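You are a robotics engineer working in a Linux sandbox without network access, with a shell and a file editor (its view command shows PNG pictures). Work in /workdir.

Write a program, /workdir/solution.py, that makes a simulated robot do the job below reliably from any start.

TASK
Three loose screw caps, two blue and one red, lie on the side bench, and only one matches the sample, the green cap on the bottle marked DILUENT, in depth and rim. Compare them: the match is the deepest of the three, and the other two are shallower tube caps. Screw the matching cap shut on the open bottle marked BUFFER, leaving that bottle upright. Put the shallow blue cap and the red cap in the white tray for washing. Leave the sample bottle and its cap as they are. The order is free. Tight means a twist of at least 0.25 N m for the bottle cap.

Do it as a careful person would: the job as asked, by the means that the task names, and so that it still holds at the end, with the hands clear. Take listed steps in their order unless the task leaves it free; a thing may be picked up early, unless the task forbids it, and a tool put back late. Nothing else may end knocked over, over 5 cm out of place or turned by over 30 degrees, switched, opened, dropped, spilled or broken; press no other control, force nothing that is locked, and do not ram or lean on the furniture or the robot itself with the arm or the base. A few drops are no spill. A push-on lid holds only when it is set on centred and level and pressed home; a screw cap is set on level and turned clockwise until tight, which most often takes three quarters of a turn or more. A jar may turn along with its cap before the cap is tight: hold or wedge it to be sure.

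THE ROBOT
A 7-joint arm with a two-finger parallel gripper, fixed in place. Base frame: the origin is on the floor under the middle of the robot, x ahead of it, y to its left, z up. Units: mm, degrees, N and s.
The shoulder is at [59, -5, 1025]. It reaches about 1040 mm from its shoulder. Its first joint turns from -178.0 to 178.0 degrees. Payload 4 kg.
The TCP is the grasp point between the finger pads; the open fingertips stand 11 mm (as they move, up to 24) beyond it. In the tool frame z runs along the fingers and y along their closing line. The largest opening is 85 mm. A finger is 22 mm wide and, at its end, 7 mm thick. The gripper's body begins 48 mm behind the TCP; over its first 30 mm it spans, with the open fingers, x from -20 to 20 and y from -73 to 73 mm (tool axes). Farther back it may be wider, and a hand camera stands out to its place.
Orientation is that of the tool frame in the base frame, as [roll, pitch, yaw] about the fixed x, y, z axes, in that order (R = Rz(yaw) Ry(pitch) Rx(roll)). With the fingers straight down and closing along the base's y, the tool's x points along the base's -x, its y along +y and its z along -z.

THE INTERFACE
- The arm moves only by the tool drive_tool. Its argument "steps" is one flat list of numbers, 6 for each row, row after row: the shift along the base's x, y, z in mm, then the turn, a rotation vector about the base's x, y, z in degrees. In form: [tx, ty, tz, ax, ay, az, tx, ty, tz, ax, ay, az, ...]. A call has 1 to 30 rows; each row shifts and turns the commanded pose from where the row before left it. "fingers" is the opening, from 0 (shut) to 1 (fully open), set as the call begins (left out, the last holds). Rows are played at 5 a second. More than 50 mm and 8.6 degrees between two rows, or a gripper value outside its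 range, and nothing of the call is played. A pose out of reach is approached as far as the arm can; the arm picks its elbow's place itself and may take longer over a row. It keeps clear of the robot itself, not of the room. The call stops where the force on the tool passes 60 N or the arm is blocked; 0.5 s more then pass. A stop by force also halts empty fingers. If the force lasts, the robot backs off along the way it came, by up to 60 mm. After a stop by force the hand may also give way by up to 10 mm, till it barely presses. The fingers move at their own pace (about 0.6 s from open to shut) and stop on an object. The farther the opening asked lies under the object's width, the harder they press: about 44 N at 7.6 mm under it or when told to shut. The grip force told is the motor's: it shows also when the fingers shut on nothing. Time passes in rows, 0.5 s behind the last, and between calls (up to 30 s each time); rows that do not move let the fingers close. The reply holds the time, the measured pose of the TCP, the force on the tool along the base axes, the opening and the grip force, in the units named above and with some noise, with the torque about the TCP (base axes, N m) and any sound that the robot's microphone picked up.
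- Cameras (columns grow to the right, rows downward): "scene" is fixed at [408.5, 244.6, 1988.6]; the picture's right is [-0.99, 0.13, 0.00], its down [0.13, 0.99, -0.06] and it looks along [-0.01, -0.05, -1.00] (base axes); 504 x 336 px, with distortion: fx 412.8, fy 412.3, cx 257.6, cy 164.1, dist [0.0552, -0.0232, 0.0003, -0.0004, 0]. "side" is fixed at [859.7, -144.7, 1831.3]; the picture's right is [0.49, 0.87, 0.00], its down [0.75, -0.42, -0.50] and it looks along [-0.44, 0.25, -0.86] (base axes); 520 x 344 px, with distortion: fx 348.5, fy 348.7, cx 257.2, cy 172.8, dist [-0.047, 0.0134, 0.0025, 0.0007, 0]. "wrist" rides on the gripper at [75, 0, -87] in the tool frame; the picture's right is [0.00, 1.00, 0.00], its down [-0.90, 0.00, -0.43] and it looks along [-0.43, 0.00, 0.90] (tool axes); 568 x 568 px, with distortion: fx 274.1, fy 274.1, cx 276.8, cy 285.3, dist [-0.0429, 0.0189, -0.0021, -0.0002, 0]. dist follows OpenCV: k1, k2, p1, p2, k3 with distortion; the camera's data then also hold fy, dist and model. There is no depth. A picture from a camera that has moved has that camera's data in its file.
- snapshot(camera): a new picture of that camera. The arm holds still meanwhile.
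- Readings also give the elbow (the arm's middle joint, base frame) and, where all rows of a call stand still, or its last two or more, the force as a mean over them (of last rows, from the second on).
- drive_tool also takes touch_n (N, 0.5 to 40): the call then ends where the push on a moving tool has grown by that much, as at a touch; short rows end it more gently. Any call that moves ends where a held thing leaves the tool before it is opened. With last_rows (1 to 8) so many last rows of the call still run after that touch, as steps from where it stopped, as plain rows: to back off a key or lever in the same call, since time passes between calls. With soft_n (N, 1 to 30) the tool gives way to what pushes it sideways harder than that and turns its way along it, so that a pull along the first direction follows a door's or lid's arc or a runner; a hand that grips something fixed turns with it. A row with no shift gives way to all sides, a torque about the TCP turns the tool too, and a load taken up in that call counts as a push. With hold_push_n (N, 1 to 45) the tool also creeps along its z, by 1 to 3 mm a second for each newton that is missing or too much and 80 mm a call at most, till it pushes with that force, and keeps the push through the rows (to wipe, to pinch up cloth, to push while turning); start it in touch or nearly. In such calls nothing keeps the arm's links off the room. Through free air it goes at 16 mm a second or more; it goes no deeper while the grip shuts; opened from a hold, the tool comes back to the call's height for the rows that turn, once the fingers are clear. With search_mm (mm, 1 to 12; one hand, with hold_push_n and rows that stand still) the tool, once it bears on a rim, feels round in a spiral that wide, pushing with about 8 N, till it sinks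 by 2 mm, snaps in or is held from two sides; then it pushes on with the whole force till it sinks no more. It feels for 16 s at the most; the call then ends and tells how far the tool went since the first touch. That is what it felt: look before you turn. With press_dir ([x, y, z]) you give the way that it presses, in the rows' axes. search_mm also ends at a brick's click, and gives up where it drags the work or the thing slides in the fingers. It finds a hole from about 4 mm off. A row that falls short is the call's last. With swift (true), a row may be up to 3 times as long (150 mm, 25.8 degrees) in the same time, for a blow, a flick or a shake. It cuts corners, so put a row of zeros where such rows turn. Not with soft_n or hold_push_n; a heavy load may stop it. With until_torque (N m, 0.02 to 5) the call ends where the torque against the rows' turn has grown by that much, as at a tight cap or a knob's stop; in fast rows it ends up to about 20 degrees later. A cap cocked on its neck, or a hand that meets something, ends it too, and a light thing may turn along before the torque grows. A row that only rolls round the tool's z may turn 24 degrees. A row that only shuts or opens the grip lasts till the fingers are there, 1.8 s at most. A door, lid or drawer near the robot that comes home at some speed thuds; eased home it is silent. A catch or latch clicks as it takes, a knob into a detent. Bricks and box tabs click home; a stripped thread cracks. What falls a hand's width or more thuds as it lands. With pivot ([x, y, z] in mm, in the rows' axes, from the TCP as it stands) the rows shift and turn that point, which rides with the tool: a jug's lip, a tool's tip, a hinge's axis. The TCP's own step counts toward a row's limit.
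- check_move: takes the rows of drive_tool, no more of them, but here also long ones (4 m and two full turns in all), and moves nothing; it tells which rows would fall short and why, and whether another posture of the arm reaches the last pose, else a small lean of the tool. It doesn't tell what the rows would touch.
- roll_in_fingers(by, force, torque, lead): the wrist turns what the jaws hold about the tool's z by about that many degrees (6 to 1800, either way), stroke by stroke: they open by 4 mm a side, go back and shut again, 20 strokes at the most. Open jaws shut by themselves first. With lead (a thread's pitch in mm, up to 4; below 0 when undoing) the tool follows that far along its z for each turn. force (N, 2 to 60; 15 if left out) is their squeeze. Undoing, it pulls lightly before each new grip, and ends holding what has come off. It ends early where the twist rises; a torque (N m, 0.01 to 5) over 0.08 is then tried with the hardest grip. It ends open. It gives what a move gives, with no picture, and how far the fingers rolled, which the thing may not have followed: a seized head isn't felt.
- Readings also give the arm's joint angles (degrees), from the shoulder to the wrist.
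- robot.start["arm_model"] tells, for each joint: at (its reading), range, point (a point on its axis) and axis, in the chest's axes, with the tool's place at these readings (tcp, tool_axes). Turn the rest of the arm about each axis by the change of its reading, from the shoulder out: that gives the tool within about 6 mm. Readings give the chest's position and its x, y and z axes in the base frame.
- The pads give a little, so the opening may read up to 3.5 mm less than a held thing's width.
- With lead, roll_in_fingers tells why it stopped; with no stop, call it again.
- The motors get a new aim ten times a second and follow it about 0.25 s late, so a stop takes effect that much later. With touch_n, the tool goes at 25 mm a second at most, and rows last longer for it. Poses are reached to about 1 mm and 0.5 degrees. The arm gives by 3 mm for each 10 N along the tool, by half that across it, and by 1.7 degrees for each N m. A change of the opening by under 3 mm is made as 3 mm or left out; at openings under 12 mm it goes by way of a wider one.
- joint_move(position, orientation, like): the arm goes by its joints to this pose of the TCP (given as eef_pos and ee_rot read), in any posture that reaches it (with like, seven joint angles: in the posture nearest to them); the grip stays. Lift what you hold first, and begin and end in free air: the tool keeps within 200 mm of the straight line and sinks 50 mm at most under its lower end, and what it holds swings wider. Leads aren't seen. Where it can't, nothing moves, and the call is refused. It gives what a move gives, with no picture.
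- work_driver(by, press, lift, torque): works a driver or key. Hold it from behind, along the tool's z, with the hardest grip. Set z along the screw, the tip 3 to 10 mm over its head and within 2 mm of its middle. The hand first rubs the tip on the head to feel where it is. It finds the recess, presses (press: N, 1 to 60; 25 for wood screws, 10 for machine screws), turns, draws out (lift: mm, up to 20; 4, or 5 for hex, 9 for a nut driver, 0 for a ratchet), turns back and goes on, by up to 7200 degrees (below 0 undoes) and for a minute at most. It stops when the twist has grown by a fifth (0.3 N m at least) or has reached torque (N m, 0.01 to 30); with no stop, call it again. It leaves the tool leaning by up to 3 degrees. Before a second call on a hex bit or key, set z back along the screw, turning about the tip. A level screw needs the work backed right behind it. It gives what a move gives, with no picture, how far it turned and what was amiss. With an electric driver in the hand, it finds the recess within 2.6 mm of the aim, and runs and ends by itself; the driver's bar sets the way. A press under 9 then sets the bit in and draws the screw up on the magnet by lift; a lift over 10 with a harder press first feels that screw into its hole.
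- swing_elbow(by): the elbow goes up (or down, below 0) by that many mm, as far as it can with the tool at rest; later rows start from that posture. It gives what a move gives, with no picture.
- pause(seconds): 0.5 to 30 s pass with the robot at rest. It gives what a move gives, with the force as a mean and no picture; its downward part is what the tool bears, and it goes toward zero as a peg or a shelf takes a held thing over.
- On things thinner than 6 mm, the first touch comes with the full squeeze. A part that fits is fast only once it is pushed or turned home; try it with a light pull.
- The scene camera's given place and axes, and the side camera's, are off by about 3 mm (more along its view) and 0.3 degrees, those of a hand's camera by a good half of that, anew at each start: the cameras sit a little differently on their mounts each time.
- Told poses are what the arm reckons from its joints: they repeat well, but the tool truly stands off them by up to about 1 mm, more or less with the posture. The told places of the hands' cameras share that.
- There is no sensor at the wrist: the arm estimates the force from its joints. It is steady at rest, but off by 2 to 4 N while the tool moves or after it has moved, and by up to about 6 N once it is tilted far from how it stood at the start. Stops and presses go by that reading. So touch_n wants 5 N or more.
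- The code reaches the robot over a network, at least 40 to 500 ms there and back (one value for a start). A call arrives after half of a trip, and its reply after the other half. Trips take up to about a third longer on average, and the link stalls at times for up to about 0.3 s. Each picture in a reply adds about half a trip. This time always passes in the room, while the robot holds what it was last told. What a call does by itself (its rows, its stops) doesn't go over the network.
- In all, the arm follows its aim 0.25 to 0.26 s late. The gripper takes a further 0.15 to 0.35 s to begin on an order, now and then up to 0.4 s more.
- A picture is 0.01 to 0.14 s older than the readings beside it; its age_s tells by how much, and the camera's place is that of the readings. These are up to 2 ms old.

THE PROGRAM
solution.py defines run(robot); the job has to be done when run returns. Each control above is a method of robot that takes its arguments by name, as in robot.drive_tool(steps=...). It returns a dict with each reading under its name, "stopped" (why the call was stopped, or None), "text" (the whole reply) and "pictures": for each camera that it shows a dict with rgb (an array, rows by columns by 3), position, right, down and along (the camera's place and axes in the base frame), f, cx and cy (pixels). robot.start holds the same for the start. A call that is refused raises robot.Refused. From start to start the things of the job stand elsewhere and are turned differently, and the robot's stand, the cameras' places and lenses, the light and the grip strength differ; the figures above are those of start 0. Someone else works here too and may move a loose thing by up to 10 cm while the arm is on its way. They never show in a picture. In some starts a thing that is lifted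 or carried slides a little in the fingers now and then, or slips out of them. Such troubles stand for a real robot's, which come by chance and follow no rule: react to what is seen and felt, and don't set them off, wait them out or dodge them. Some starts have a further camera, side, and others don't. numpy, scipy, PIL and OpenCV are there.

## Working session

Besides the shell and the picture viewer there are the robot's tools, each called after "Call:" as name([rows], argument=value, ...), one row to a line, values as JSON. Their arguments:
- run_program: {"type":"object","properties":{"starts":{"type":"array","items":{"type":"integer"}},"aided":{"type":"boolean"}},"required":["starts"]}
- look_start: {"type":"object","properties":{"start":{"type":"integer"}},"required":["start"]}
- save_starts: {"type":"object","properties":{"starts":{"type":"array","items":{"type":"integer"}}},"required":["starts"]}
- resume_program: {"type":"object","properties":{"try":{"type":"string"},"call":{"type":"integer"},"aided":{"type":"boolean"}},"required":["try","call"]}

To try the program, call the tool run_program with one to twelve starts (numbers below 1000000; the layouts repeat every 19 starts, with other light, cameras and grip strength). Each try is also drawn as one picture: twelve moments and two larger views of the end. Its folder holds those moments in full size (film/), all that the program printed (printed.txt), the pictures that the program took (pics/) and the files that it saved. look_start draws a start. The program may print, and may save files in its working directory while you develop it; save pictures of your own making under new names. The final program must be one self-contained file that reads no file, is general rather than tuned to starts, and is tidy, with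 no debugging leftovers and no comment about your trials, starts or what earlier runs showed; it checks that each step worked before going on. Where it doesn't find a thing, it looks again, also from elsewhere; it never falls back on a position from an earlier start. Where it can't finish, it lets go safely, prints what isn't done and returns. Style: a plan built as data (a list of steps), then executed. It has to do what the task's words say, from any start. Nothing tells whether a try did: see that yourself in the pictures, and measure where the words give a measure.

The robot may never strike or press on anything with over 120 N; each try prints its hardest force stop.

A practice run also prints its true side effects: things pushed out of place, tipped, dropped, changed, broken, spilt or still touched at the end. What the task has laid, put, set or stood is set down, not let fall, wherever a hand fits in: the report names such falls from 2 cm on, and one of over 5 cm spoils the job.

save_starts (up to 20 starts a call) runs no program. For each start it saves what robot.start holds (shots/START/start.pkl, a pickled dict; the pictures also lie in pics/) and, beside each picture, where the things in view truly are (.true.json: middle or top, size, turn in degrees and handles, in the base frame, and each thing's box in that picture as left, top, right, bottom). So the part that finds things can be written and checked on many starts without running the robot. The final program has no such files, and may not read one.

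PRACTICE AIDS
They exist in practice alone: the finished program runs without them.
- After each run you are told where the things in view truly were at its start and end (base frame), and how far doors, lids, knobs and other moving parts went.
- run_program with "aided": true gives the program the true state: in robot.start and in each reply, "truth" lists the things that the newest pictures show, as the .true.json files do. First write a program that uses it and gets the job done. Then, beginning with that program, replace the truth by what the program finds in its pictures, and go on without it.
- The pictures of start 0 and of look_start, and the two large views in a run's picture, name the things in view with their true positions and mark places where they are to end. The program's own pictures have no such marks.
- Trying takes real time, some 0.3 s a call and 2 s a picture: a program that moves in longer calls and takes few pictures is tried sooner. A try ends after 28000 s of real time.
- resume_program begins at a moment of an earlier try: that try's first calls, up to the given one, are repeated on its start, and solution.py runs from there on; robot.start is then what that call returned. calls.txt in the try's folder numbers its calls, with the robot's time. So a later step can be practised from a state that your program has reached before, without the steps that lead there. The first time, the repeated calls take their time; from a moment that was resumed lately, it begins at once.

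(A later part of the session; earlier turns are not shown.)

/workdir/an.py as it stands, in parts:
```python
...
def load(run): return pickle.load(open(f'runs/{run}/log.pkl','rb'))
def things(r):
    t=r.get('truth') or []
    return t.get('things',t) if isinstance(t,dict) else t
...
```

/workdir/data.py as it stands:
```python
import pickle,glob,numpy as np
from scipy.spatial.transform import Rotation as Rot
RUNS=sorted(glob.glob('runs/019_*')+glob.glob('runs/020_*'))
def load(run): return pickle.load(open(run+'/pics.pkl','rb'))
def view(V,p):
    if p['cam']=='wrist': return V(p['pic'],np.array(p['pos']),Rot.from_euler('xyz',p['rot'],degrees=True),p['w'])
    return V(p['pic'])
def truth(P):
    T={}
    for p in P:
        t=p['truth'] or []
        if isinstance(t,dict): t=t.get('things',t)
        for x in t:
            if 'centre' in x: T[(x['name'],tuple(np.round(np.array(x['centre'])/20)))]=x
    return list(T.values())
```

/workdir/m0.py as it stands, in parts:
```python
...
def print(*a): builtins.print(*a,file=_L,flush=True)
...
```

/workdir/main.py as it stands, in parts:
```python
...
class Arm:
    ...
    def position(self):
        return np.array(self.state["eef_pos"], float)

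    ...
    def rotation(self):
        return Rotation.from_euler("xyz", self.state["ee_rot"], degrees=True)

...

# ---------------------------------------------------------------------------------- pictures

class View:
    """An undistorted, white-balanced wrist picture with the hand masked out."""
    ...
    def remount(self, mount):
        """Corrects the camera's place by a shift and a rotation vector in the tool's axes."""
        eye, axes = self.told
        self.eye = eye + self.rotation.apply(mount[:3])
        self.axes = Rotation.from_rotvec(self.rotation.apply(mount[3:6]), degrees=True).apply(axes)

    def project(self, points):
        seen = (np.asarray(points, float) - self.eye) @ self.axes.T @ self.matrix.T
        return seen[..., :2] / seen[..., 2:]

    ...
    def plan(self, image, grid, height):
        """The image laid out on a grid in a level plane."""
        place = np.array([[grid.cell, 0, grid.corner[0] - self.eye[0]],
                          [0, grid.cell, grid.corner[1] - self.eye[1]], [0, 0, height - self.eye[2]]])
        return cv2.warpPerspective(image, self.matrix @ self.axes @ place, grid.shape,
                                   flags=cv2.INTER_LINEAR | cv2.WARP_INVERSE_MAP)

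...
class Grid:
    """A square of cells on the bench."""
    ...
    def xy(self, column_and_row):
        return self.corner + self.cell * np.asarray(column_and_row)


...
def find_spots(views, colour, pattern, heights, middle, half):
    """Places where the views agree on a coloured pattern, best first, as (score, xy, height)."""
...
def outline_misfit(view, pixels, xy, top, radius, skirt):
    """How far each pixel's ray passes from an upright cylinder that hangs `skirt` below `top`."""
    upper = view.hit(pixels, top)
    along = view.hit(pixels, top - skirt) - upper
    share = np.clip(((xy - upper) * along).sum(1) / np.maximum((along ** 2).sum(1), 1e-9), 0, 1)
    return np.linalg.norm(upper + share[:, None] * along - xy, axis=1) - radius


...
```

```bash
cd /workdir; python an.py 023_start6 84 101; python an.py 023_start6 150 181 twist_stroke look;  python an.py 023_start6 182 200 look; python - <<'EOF'
from an import *
st,L=load('023_start6')
for i in (100,101,124,200,223): print(i,L[i]['know'])
print(L[222]['reply']['text'])
EOF
```

```text
84 bottle>fetch_bottle>sight_bottle>look_from_side>look B[591.0, 508.0, 966.0] y-147.0 t0 C[551.0, 255.0, 908.0] t0 rel 12.0
85 e>fetch_bottle>sight_bottle>look_from_side>travel>go [627.7, 472.5, 1085.0] [159.9, 0.0, 130.0] F[-0.8, 1.4, -0.9] Mz-0.03 w43.2 
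86 bottle>fetch_bottle>sight_bottle>look_from_side>look B[591.0, 508.0, 966.0] y-147.0 t0 C[551.0, 255.0, 908.0] t0 rel 12.0
87 n>reach_bottle>fetch_bottle>carry_bottle>set_opening [626.8, 471.9, 1085.9] [160.0, 0.0, 130.0] F[-0.1, 0.4, 0.2] Mz0.04 w60.5 
88 _on>reach_bottle>fetch_bottle>carry_bottle>travel>go [579.2, 495.5, 1084.4] [-179.8, -16.1, 43.5] F[-0.5, 0.8, -0.4] Mz-0.03 w60.5 
89 screw_on>reach_bottle>fetch_bottle>carry_bottle>go [577.7, 495.3, 1083.4] [179.7, -18.9, 44.2] F[0.0, 1.6, 0.5] Mz0.11 w60.5 
90 screw_on>reach_bottle>fetch_bottle>carry_bottle>go [588.4, 505.2, 1043.4] [180.0, -19.1, 43.6] F[-0.3, 0.8, -0.3] Mz0.16 w60.5 
91 n>reach_bottle>fetch_bottle>carry_bottle>set_opening [588.4, 505.1, 1043.8] [180.0, -19.1, 43.6] F[-0.2, 0.6, -0.3] Mz0.17 w28.4 
92 screw_on>reach_bottle>fetch_bottle>carry_bottle>go [588.2, 505.4, 1052.8] [180.0, -19.1, 43.6] F[-0.9, 1.0, -3.1] Mz-0.08 w28.4 
93 screw_on>reach_bottle>fetch_bottle>carry_bottle>go [464.1, 415.6, 1053.2] [-179.9, -18.5, 45.5] F[0.5, 0.9, -3.1] Mz0.1 w28.4 
94 _on>reach_bottle>fetch_bottle>carry_bottle>feel_down [464.0, 415.5, 1044.1] [-179.9, -18.6, 45.5] F[-0.8, 0.5, -0.3] Mz0.11 w28.4 STOP
95 _on>reach_bottle>fetch_bottle>carry_bottle>feel_down [464.1, 415.4, 1044.1] [-179.8, -18.5, 45.5] F[-1.4, 0.8, 0.0] Mz0.04 w28.4 STOP
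96 n>reach_bottle>fetch_bottle>carry_bottle>set_opening [464.1, 415.4, 1044.1] [-179.9, -18.5, 45.5] F[-1.0, 0.9, -0.3] Mz0.03 w59.9 
97 on>reach_bottle>fetch_bottle>carry_bottle>rise_to>go [464.1, 414.9, 1084.8] [-180.0, -19.1, 45.5] F[0.3, 1.6, -0.2] Mz0.1 w59.9 
98 e>carry_bottle>sight_bottle>look_from_side>travel>go [433.1, 454.0, 1084.7] [-179.9, 0.0, -39.3] F[0.0, 0.6, 0.1] Mz0.06 w59.9 
99 bottle>carry_bottle>sight_bottle>look_from_side>look B[466.0, 417.0, 966.0] y-146.0 t0 C[551.0, 255.0, 908.0] t0 rel 11.0
100 e>carry_bottle>sight_bottle>look_from_side>travel>go [505.6, 384.1, 1084.6] [179.8, -0.2, 130.9] F[-1.6, 0.5, -0.5] Mz0.0 w59.9 
101 bottle>carry_bottle>sight_bottle>look_from_side>look B[466.0, 417.0, 966.0] y-146.0 t0 C[551.0, 255.0, 908.0] t0 rel 11.0
151 tighten>sight_bottle>look_from_side>look B[467.0, 416.0, 966.0] y-179.0 t0 C[467.0, 416.0, 1029.0] t0 rel 45.0
153 tighten>sight_bottle>look_from_side>look B[467.0, 416.0, 966.0] y-179.0 t0 C[467.0, 416.0, 1029.0] t0 rel 45.0
156 tighten>twist_stroke>palm_rows [468.4, 417.9, 1084.9] [-179.5, -0.3, 67.6] F[-1.4, 0.5, -0.2] Mz0.11 w85.3 
157 tighten>twist_stroke>palm_rows [468.6, 417.0, 1085.0] [179.8, 0.0, 58.5] F[-1.5, -0.1, -1.1] Mz0.03 w85.3 
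158 tighten>twist_stroke>palm_rows [468.9, 416.9, 1084.5] [179.8, 0.0, 49.6] F[-1.0, 1.0, 0.3] Mz-0.01 w85.3 
168 tighten>twist_stroke>palm_rows [469.6, 419.0, 987.8] [-179.8, -0.1, 41.1] F[-4.6, -4.3, 51.9] Mz0.14 w85.3 
169 tighten>twist_stroke>palm_rows [469.7, 419.6, 987.7] [-179.8, 0.2, 32.2] F[-2.5, -0.4, 51.3] Mz0.21 w85.3 
170 tighten>twist_stroke>palm_rows [470.5, 420.4, 987.7] [-179.6, 0.1, 23.6] F[-1.5, 0.7, 52.2] Mz0.44 w85.3 
171 tighten>twist_stroke>palm_rows [471.7, 420.0, 987.8] [-179.5, 0.2, 14.4] F[0.9, 3.1, 52.2] Mz0.34 w85.3 
172 tighten>twist_stroke>palm_rows [472.9, 418.8, 987.7] [-179.7, 0.2, 5.2] F[2.2, 2.1, 52.4] Mz0.39 w85.3 
173 tighten>twist_stroke>palm_rows [473.5, 417.9, 987.7] [-179.7, 0.5, -3.8] F[1.7, 1.5, 52.5] Mz0.29 w85.3 
183 return_bottle>sight_bottle>look_from_side>look B[472.0, 417.0, 966.0] y146.0 t0 C[472.0, 417.0, 1029.0] t0 rel 27.0
185 return_bottle>sight_bottle>look_from_side>look B[472.0, 417.0, 966.0] y146.0 t0 C[472.0, 417.0, 1029.0] t0 rel 27.0
198 bottle>carry_bottle>sight_bottle>look_from_side>look B[590.0, 508.0, 966.0] y144.0 t0 C[590.0, 508.0, 1029.0] t0 rel 28.0
200 bottle>carry_bottle>sight_bottle>look_from_side>look B[590.0, 508.0, 966.0] y144.0 t0 C[590.0, 508.0, 1029.0] t0 rel 28.0
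100 {'caps': {'red': ([328.5, 515.5], 916.7537880235135, np.float64(18.019940926084836), np.float64(4.774254216519914), 'tray'), 'shallow': ([369.4, 540.3], 916.7537880235135, np.float64(18.114337811489), np.float64(2.0201707791514187), 'tray'), 'matching': ([552.6, 255.8], np.float64(916.6140055960392), np.float64(17.230738330049494), np.float64(2.085023908982014), 'bench')}, 'bottle': array([468.56336912, 418.7871489 ]), 'tray': (array([347.94408466, 527.21816918]), 30.5), 'bench': 900.7537880235135, 'felt': np.float64(-0.5037880235134935), 'mount': array([-1.58228562,  0.04190386,  2.25252537,  0.1161924 , -0.22716925,
       -0.10102936]), 'grip': np.float64(25.950000000000045)}
101 {'caps': {'red': ([328.5, 515.5], 916.7537880235135, np.float64(18.019940926084836), np.float64(4.774254216519914), 'tray'), 'shallow': ([369.4, 540.3], 916.7537880235135, np.float64(18.114337811489), np.float64(2.0201707791514187), 'tray'), 'matching': ([552.6, 255.8], np.float64(916.6140055960392), np.float64(17.230738330049494), np.float64(2.085023908982014), 'bench')}, 'bottle': array([468.56336912, 418.7871489 ]), 'tray': (array([347.94408466, 527.21816918]), 30.5), 'bench': 900.7537880235135, 'felt': np.float64(-0.5037880235134935), 'mount': array([-1.58228562,  0.04190386,  2.25252537,  0.1161924 , -0.22716925,
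       -0.10102936]), 'grip': np.float64(25.950000000000045)}
124 {'caps': {'red': ([328.5, 515.5], 916.7537880235135, np.float64(18.019940926084836), np.float64(4.774254216519914), 'tray'), 'shallow': ([369.4, 540.3], 916.7537880235135, np.float64(18.114337811489), np.float64(2.0201707791514187), 'tray'), 'matching': ([552.6, 255.8], np.float64(916.6140055960392), np.float64(17.230738330049494), np.float64(2.085023908982014), 'bench')}, 'bottle': array([466.76242857, 418.43157143]), 'tray': (array([348.30571382, 528.59173294]), 30.0), 'bench': 900.7537880235135, 'felt': np.float64(-0.5037880235134935), 'mount': array([-1.58228562,  0.04190386,  2.25252537,  0.1161924 , -0.22716925,
       -0.10102936]), 'grip': np.float64(25.950000000000045)}
200 {'caps': {'red': ([328.5, 515.5], 916.7537880235135, np.float64(18.019940926084836), np.float64(4.774254216519914), 'tray'), 'shallow': ([369.4, 540.3], 916.7537880235135, np.float64(18.114337811489), np.float64(2.0201707791514187), 'tray'), 'matching': ([592.3, 508.8], 1037.2537880235136, np.float64(17.230738330049494), np.float64(2.085023908982014), 'bottle')}, 'bottle': array([592.26570932, 508.81508941]), 'tray': (array([348.30571382, 528.59173294]), 30.0), 'bench': 900.7537880235135, 'felt': np.float64(-0.5037880235134935), 'mount': array([-1.58228562,  0.04190386,  2.25252537,  0.1161924 , -0.22716925,
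       -0.10102936]), 'grip': np.float64(26.049999999999955)}
223 {'caps': {'red': ([328.5, 515.5], 916.7537880235135, np.float64(18.019940926084836), np.float64(4.774254216519914), 'tray'), 'shallow': ([369.4, 540.3], 916.7537880235135, np.float64(18.114337811489), np.float64(2.0201707791514187), 'tray'), 'matching': ([590.9, 508.0], 1037.2537880235136, np.float64(17.230738330049494), np.float64(2.085023908982014), 'bottle')}, 'bottle': array([590.92280867, 508.03618453]), 'tray': (array([348.30571382, 528.59173294]), 30.0), 'bench': 900.7537880235135, 'felt': np.float64(-0.5037880235134935), 'mount': array([-1.58228562,  0.04190386,  2.25252537,  0.1161924 , -0.22716925,
       -0.10102936]), 'grip': np.float64(26.049999999999955)}
time_s: 477.0
eef_pos: [27.4, 519.0, 1235.2]
ee_rot: [170.1, 0.5, -176.3]
ft_force: [-0.8, 0.1, -1.1]
moment: [0.04, 0.09, -0.01]
grip_width: 59.9
gripper_force: 0.1
joint angles: [78.5, 29.8, -41.3, 37.3, 24.3, 108.0, 79.4]
elbow: [108.0, 199.9, 1391.9]
joints allow a turn about the tool's z of: [260.0, -100.0]
chest position: [0.1, 0.0, 1024.7]
chest axes: [[1.0, 0.0001, 0.0], [-0.0001, 1.0, 0.0], [0.0, 0.0, 1.0]]
```

```bash
cd /workdir; cat > crops.py <<'EOF'
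import sys,cv2,numpy as np
from an import *
# crops.py out ncol x0 y0 x1 y1 scale run:i ...
out,nc=sys.argv[1],int(sys.argv[2]); x0,y0,x1,y1=map(int,sys.argv[3:7]); sc=float(sys.argv[7]); ims=[]; C={}
for t in sys.argv[8:]:
    run,i=t.split(':')
    if run not in C: C[run]=load(run)[1]
    for j in i.split(','):
        im=cv2.cvtColor(C[run][int(j)]['reply']['pictures']['wrist']['rgb'],cv2.COLOR_RGB2BGR)[y0:y1,x0:x1]
        im=cv2.resize(im,None,fx=sc,fy=sc,interpolation=cv2.INTER_CUBIC); cv2.putText(im,f'{run[4:]}:{j}',(3,14),0,.5,(0,255,255),1); ims.append(im)
while len(ims)%nc: ims.append(np.zeros_like(ims[0]))
cv2.imwrite(out,np.vstack([np.hstack(ims[i:i+nc]) for i in range(0,len(ims),nc)]))
EOF
python an.py 023_start6 124 149 look | cut -c1-80; python crops.py v/c.png 4 207 170 347 400 2.5 023_start9:96,98,101 023_start6:99,101,136,138,140
```

```text
126 screw_on>pick_up>look B[466.0, 417.0, 966.0] y-146.0 t0 C[551.0, 255.0, 908.
128 screw_on>pick_up>look B[466.0, 417.0, 966.0] y-146.0 t0 C[551.0, 255.0, 908.
137 screw_on>sight_bottle>look_from_side>look B[466.0, 417.0, 966.0] y-146.0 t0 
139 screw_on>sight_bottle>look_from_side>look B[466.0, 417.0, 966.0] y-146.0 t0 
141 screw_on>seat_cap>look B[466.0, 417.0, 966.0] y-146.0 t0 C[466.0, 418.0, 106Traceback (most recent call last):
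  File "/workdir/crops.py", line 9, in <module>
    im=cv2.cvtColor(C[run][int(j)]['reply']['pictures']['wrist']['rgb'],cv2.COLOR_RGB2BGR)[y0:y1,x0:x1]
                    ~~~~~~~~~~~~~~~~~~~~~~~~~~~~~~~~~~~^^^^^^^^^
KeyError: 'wrist'
```

```bash
cd /workdir; python crops.py v/c.png 4 207 150 347 400 2.4 023_start9:96,98,101 023_start6:99,101,137,139,141
```

```text
(no output)
```

View /workdir/v/c.png

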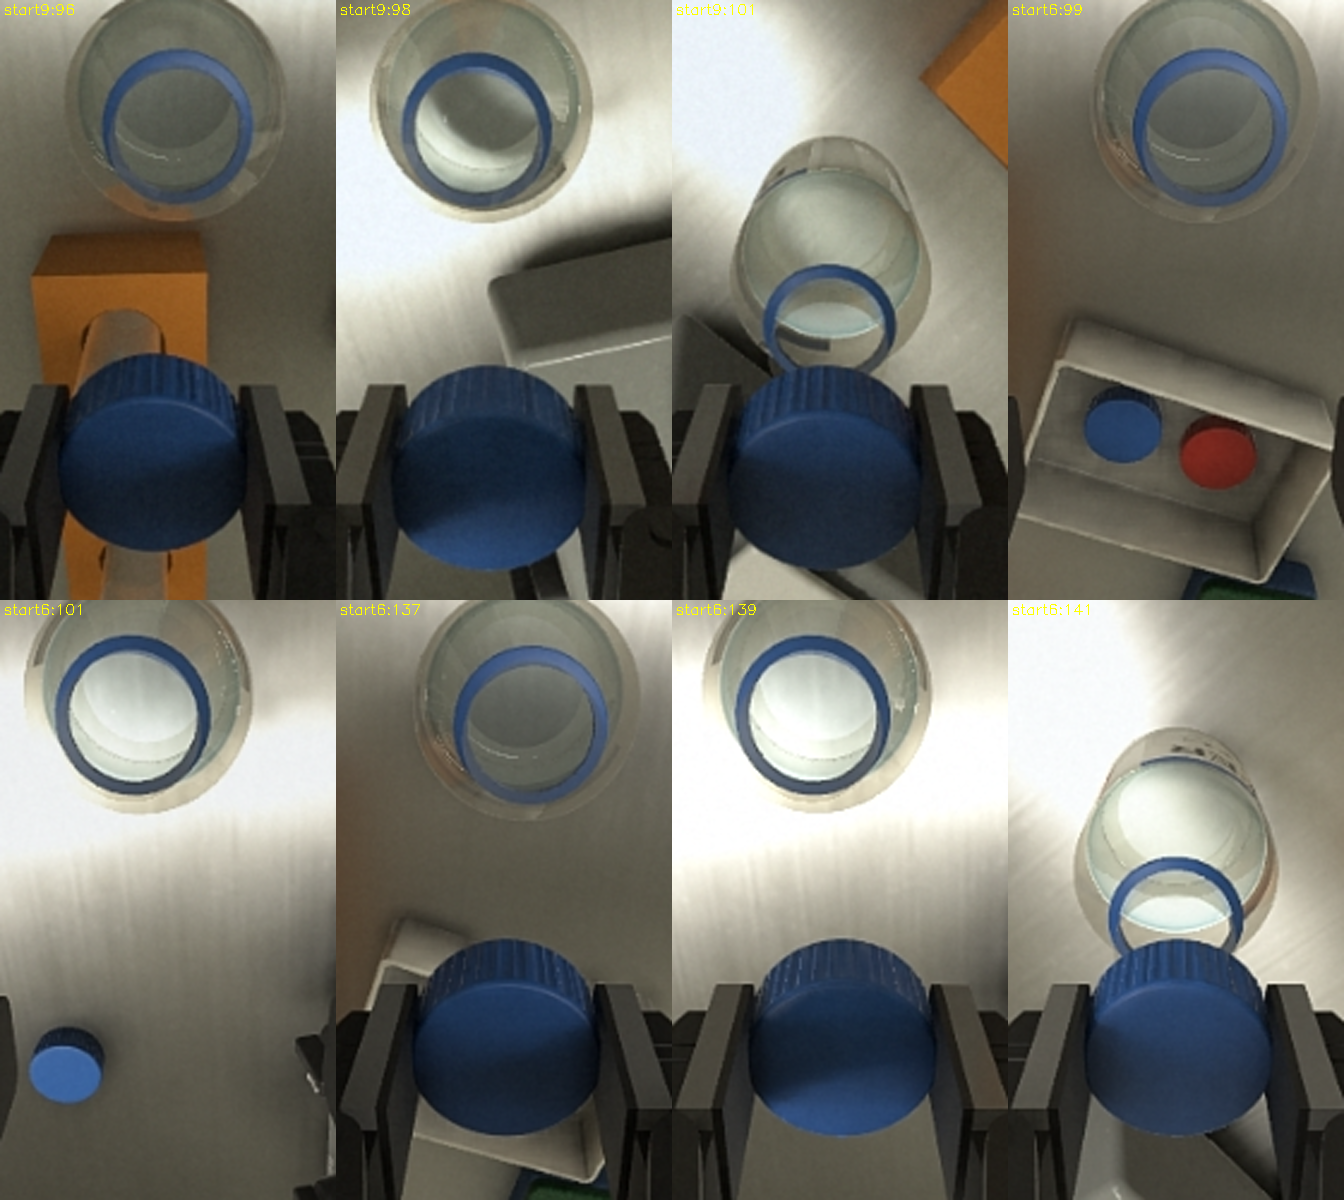

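```bash
cd /workdir; cat > off.py <<'EOF'
import main as m, numpy as np, pickle, itertools, cv2
from an import *
from scipy.spatial.transform import Rotation as Rot
class FA:
    def __init__(s,r): s.position=np.array(r['eef_pos']); s.rotation=Rot.from_euler('xyz',r['ee_rot'],degrees=True); s.opening=r['grip_width']
def view(L,i,mount=None):
    j=i
    while 'eef_pos' not in L[j]['reply']: j-=1
    v=m.View(L[i]['reply']['pictures']['wrist'],FA(L[j]['reply'])); v.remount(L[-1]['know']['mount'] if mount is None else mount); return v
def surveys(L):
    I=[i for i,e in enumerate(L) if e['name']=='snapshot' and e['stack'][-2]=='survey']
    return [I[k:k+10] for k in range(0,len(I),10)]
def middle(st):
    s=st['pictures']['scene']; e,a=np.array(s['position']),np.array(s['along']); return (e+a*(900-e[2])/a[2])[:2]
EOF
cat > t11.py <<'EOF'
from off import *
for run in ('023_start9','023_start6'):
    st,L=load(run); b=L[-1]['know']['bench']
    for S in surveys(L):
        V=[view(L,i) for i in S]
        print(run,S[0],*[(c[0],[(round(s,2),xy.round().tolist(),round(h-b)) for s,xy,h in m.find_spots(V,c,m.DISC,b+np.arange(12,140,20),middle(st),600)[:3]]) for c in ('red','blue')])
EOF
python t11.py
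cat > t12.py <<'EOF'
from off import *
import data
def held_outline(v,rgb,colour,gamma=1.):
    c=v.project(v.position+v.rotation.apply([0,0,14])); chroma=cv2.GaussianBlur(v.colour[colour]/np.exp(v.light),(0,0),1.2); out=[]; row=int(c[1])
    for col in range(int(c[0])-15,int(c[0])+16,2):
        for way in (-1,1):
            rows=row+way*np.arange(90); low=np.flatnonzero(chroma[rows,col]<.17)
            if not len(low) or not 8<low[0]<80: continue
            rr=rows[low[0]-6:low[0]+6]; p=rgb[rr,col]**gamma; a,b=p[:3].mean(0),p[-3:].mean(0)
            share=np.clip((p-b)@(a-b)/((a-b)@(a-b)),0,1)
            out.append([col,rr[0]+way*(share[3:-3].sum()+2.5)])
    return np.array(out).reshape(-1,2)
def fit(v,pic,colour,depth,R,gamma):
    rgb=cv2.undistort(pic['rgb'],v.matrix,np.array(pic['dist'])).astype(np.float32)
    px=held_outline(v,rgb,colour,gamma); f=v.rotation.apply([1,0,0])[:2]
    if len(px)<16: return None
    r=m.least_squares(lambda q:m.outline_misfit(v,px,v.position[:2]+q[0]*f,v.position[2]-q[1],R,depth),[0,10],loss='soft_l1',f_scale=.3)
    return r.x[0],r.x[1]+depth/2,np.median(abs(r.fun)),len(px)
for run in ('023_start9','023_start6'):
    st,L=load(run)
    for i,e in enumerate(L):
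        held=[n for n,c in e['know']['caps'].items() if c[4]=='hand']
        if e['name']=='snapshot' and held:
            v=view(L,i); n=held[0]
            t=min((t for t in things(e['reply']) if 'cap' in t['name']),key=lambda t:np.linalg.norm(t['centre']-v.position))
            d=v.rotation.inv().apply(t['centre']-v.position)
            print(run,i,n,e['stack'][-2][:8],d.round(1),*[np.round(fit(v,e['reply']['pictures']['wrist'],'red' if n=='red' else 'blue',*((16,17.5) if n=='matching' else (12,18)),g),1) for g in (1,2.2)])
for run in ['016_start%d'%k for k in (2,5,9,11,14)]+['011_start1','011_start3']:
    for p in data.load('runs/'+run):
        if p['tag'] in ('lift','tray') and p['cam']=='wrist' and 25<p['w']<40:
            v=m.View(p['pic'],FA(dict(eef_pos=p['pos'],ee_rot=p['rot'],grip_width=p['w'])))
            T=p['truth']; T=T.get('things',T) if isinstance(T,dict) else T
            t=min((t for t in T if 'cap' in t['name']),key=lambda t:np.linalg.norm(t['centre']-v.position)); d=v.rotation.inv().apply(t['centre']-v.position)
            if t['name']!='bottle cap': continue
            print(run,p['tag'],d.round(1),*[np.round(fit(v,p['pic'],'blue',16,17.5,g),1) for g in (1,2.2)])
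EOF
python t12.py
```

```text
023_start9 3 ('r', [(3.19, [557.0, 44.0], 12), (0.71, [537.0, 76.0], 52), (0.38, [515.0, 111.0], 132)]) ('b', [(2.72, [560.0, -66.0], 12), (2.29, [445.0, 74.0], 12), (1.2, [547.0, -39.0], 52)])
023_start9 142 ('r', [(2.2, [265.0, 236.0], 12), (0.62, [295.0, 234.0], 72), (0.46, [277.0, 264.0], 72)]) ('b', [(2.2, [310.0, 264.0], 12), (1.54, [442.0, 286.0], 132), (0.45, [337.0, 251.0], 72)])
023_start9 192 ('r', [(1.65, [265.0, 234.0], 12), (0.45, [292.0, 251.0], 112), (0.42, [262.0, 264.0], 72)]) ('b', [(2.2, [310.0, 261.0], 12), (1.71, [452.0, 291.0], 132), (0.41, [325.0, 581.0], 132)])
023_start9 245 ('r', [(2.75, [265.0, 234.0], 12), (0.66, [262.0, 264.0], 72), (0.55, [297.0, 236.0], 72)]) ('b', [(2.75, [310.0, 261.0], 12), (1.45, [450.0, 289.0], 112), (0.58, [960.0, -204.0], 32)])
023_start9 272 ('r', [(2.2, [265.0, 236.0], 12), (0.51, [295.0, 234.0], 72), (0.4, [270.0, 301.0], 132)]) ('b', [(2.2, [310.0, 264.0], 12), (1.73, [450.0, 291.0], 132), (0.41, [962.0, -194.0], 32)])
023_start9 326 ('r', [(2.2, [265.0, 234.0], 12), (0.73, [262.0, 264.0], 72), (0.53, [295.0, 241.0], 72)]) ('b', [(2.2, [310.0, 261.0], 12), (1.59, [447.0, 291.0], 132), (0.47, [335.0, 279.0], 92)])
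023_start6 4 ('r', [(3.24, [664.0, 228.0], 12), (1.2, [637.0, 241.0], 52), (0.51, [609.0, 253.0], 72)]) ('b', [(3.2, [662.0, 118.0], 12), (2.73, [552.0, 256.0], 12), (1.22, [524.0, 268.0], 52)])
023_start6 105 ('r', [(2.72, [324.0, 518.0], 12), (1.35, [337.0, 491.0], 52), (0.31, [354.0, 448.0], 92)]) ('b', [(2.2, [369.0, 543.0], 12), (2.19, [554.0, 256.0], 12), (1.38, [374.0, 513.0], 52)])
023_start6 204 ('r', [(2.2, [332.0, 516.0], 12), (0.88, [302.0, 511.0], 52), (0.46, [272.0, 496.0], 112)]) ('b', [(1.64, [372.0, 541.0], 12), (0.52, [332.0, 523.0], 132), (0.48, [457.0, 693.0], 132)])
023_start9 49 red look_fro [-0.9 -0.2 19.8] [-0.1 19.8  0.1 32. ] [-0.1 19.9  0.1 32. ]
023_start9 73 shallow look_fro [-0.7  0.2 11.4] [-0.6 11.5  0.1 32. ] [-0.5 11.5  0.1 32. ]
023_start9 96 matching look_fro [-1.   0.4 13.1] [-2.1 15.6  0.  32. ] [-1.6 14.9  0.1 32. ]
023_start9 98 matching look_fro [ 1.9 -0.1  8.5] [-0.9 10.2  0.2 32. ] [-0.7 10.2  0.2 32. ]
023_start9 101 matching seat_cap [0.9 0.9 8.6] [-0.4  8.3  0.5 32. ] [ 0.1  7.7  0.5 32. ]
023_start6 50 red look_fro [-0.5 -0.2 19.6] [-0.6 19.7  0.1 32. ] [-0.2 19.2  0.1 32. ]
023_start6 73 shallow look_fro [-1.  -0.3 20.4] [-0.3 20.1  0.1 32. ] [-0.1 19.7  0.  32. ]
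023_start6 137 matching look_fro [ 0.4  0.5 18.1] [-0.8 19.2  0.2 32. ] [-0.4 18.7  0.2 32. ]
023_start6 139 matching look_fro [-0.2 -0.4 18.3] [-1.3 19.1  0.3 32. ] [-1.2 18.9  0.3 32. ]
023_start6 141 matching seat_cap [ 0.4 -0.7 18.2] [-1.6 18.5  0.1 32. ] [-1.1 18.   0.1 32. ]
016_start2 lift [ 0.5  0.5 18.8] [-0.9 22.2  0.1 32. ] [-0.8 22.3  0.1 32. ]
016_start5 lift [-0.3 -0.3 19. ] [-1.2 20.3  0.3 32. ] [-0.9 19.9  0.3 32. ]
016_start9 lift [ 0.1 -1.3 14.3] [-1.6 17.2  0.7 32. ] [-1.5 17.1  0.8 32. ]
016_start11 lift [-0.3 -0.1 18.8] [-2.1 21.8  0.3 32. ] [-2.1 22.1  0.3 32. ]
016_start14 lift [-0.4 -0.1 18.5] [-1.  21.2  0.1 32. ] [-0.5 20.4  0.2 32. ]
011_start1 lift [ 0.8 -0.2 16.5] [-0.7 17.3  0.2 32. ] [-0.3 16.7  0.2 32. ]
011_start3 lift [ 0.4  0.  18.8] [-1.8 23.9  0.6 32. ] [-1.4 23.4  0.6 32. ]
```

```bash
cd /workdir; cat > t13.py <<'EOF'
from off import *
st,L=load('023_start6'); b=L[-1]['know']['bench']; S=surveys(L)[-1]; rows=[[],[]]
g=m.Grid([590,508],60,.8)
for i in S:
    v=view(L,i); rgb=cv2.undistort(L[i]['reply']['pictures']['wrist']['rgb'],v.matrix,np.array(L[i]['reply']['pictures']['wrist']['dist']))
    rows[0].append(v.plan(rgb[...,::-1].copy(),g,b+132)); c=np.clip((v.plan(v.colour['blue'],g,b+132)-20)/25,0,1)*200+55*(1-v.plan(v.valid,g,b+132)); rows[1].append(np.dstack([c]*3).astype(np.uint8))
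cv2.imwrite('v/c.png',np.vstack([np.hstack(r) for r in rows]))
EOF
python t13.py
```

```text
(no output)
```

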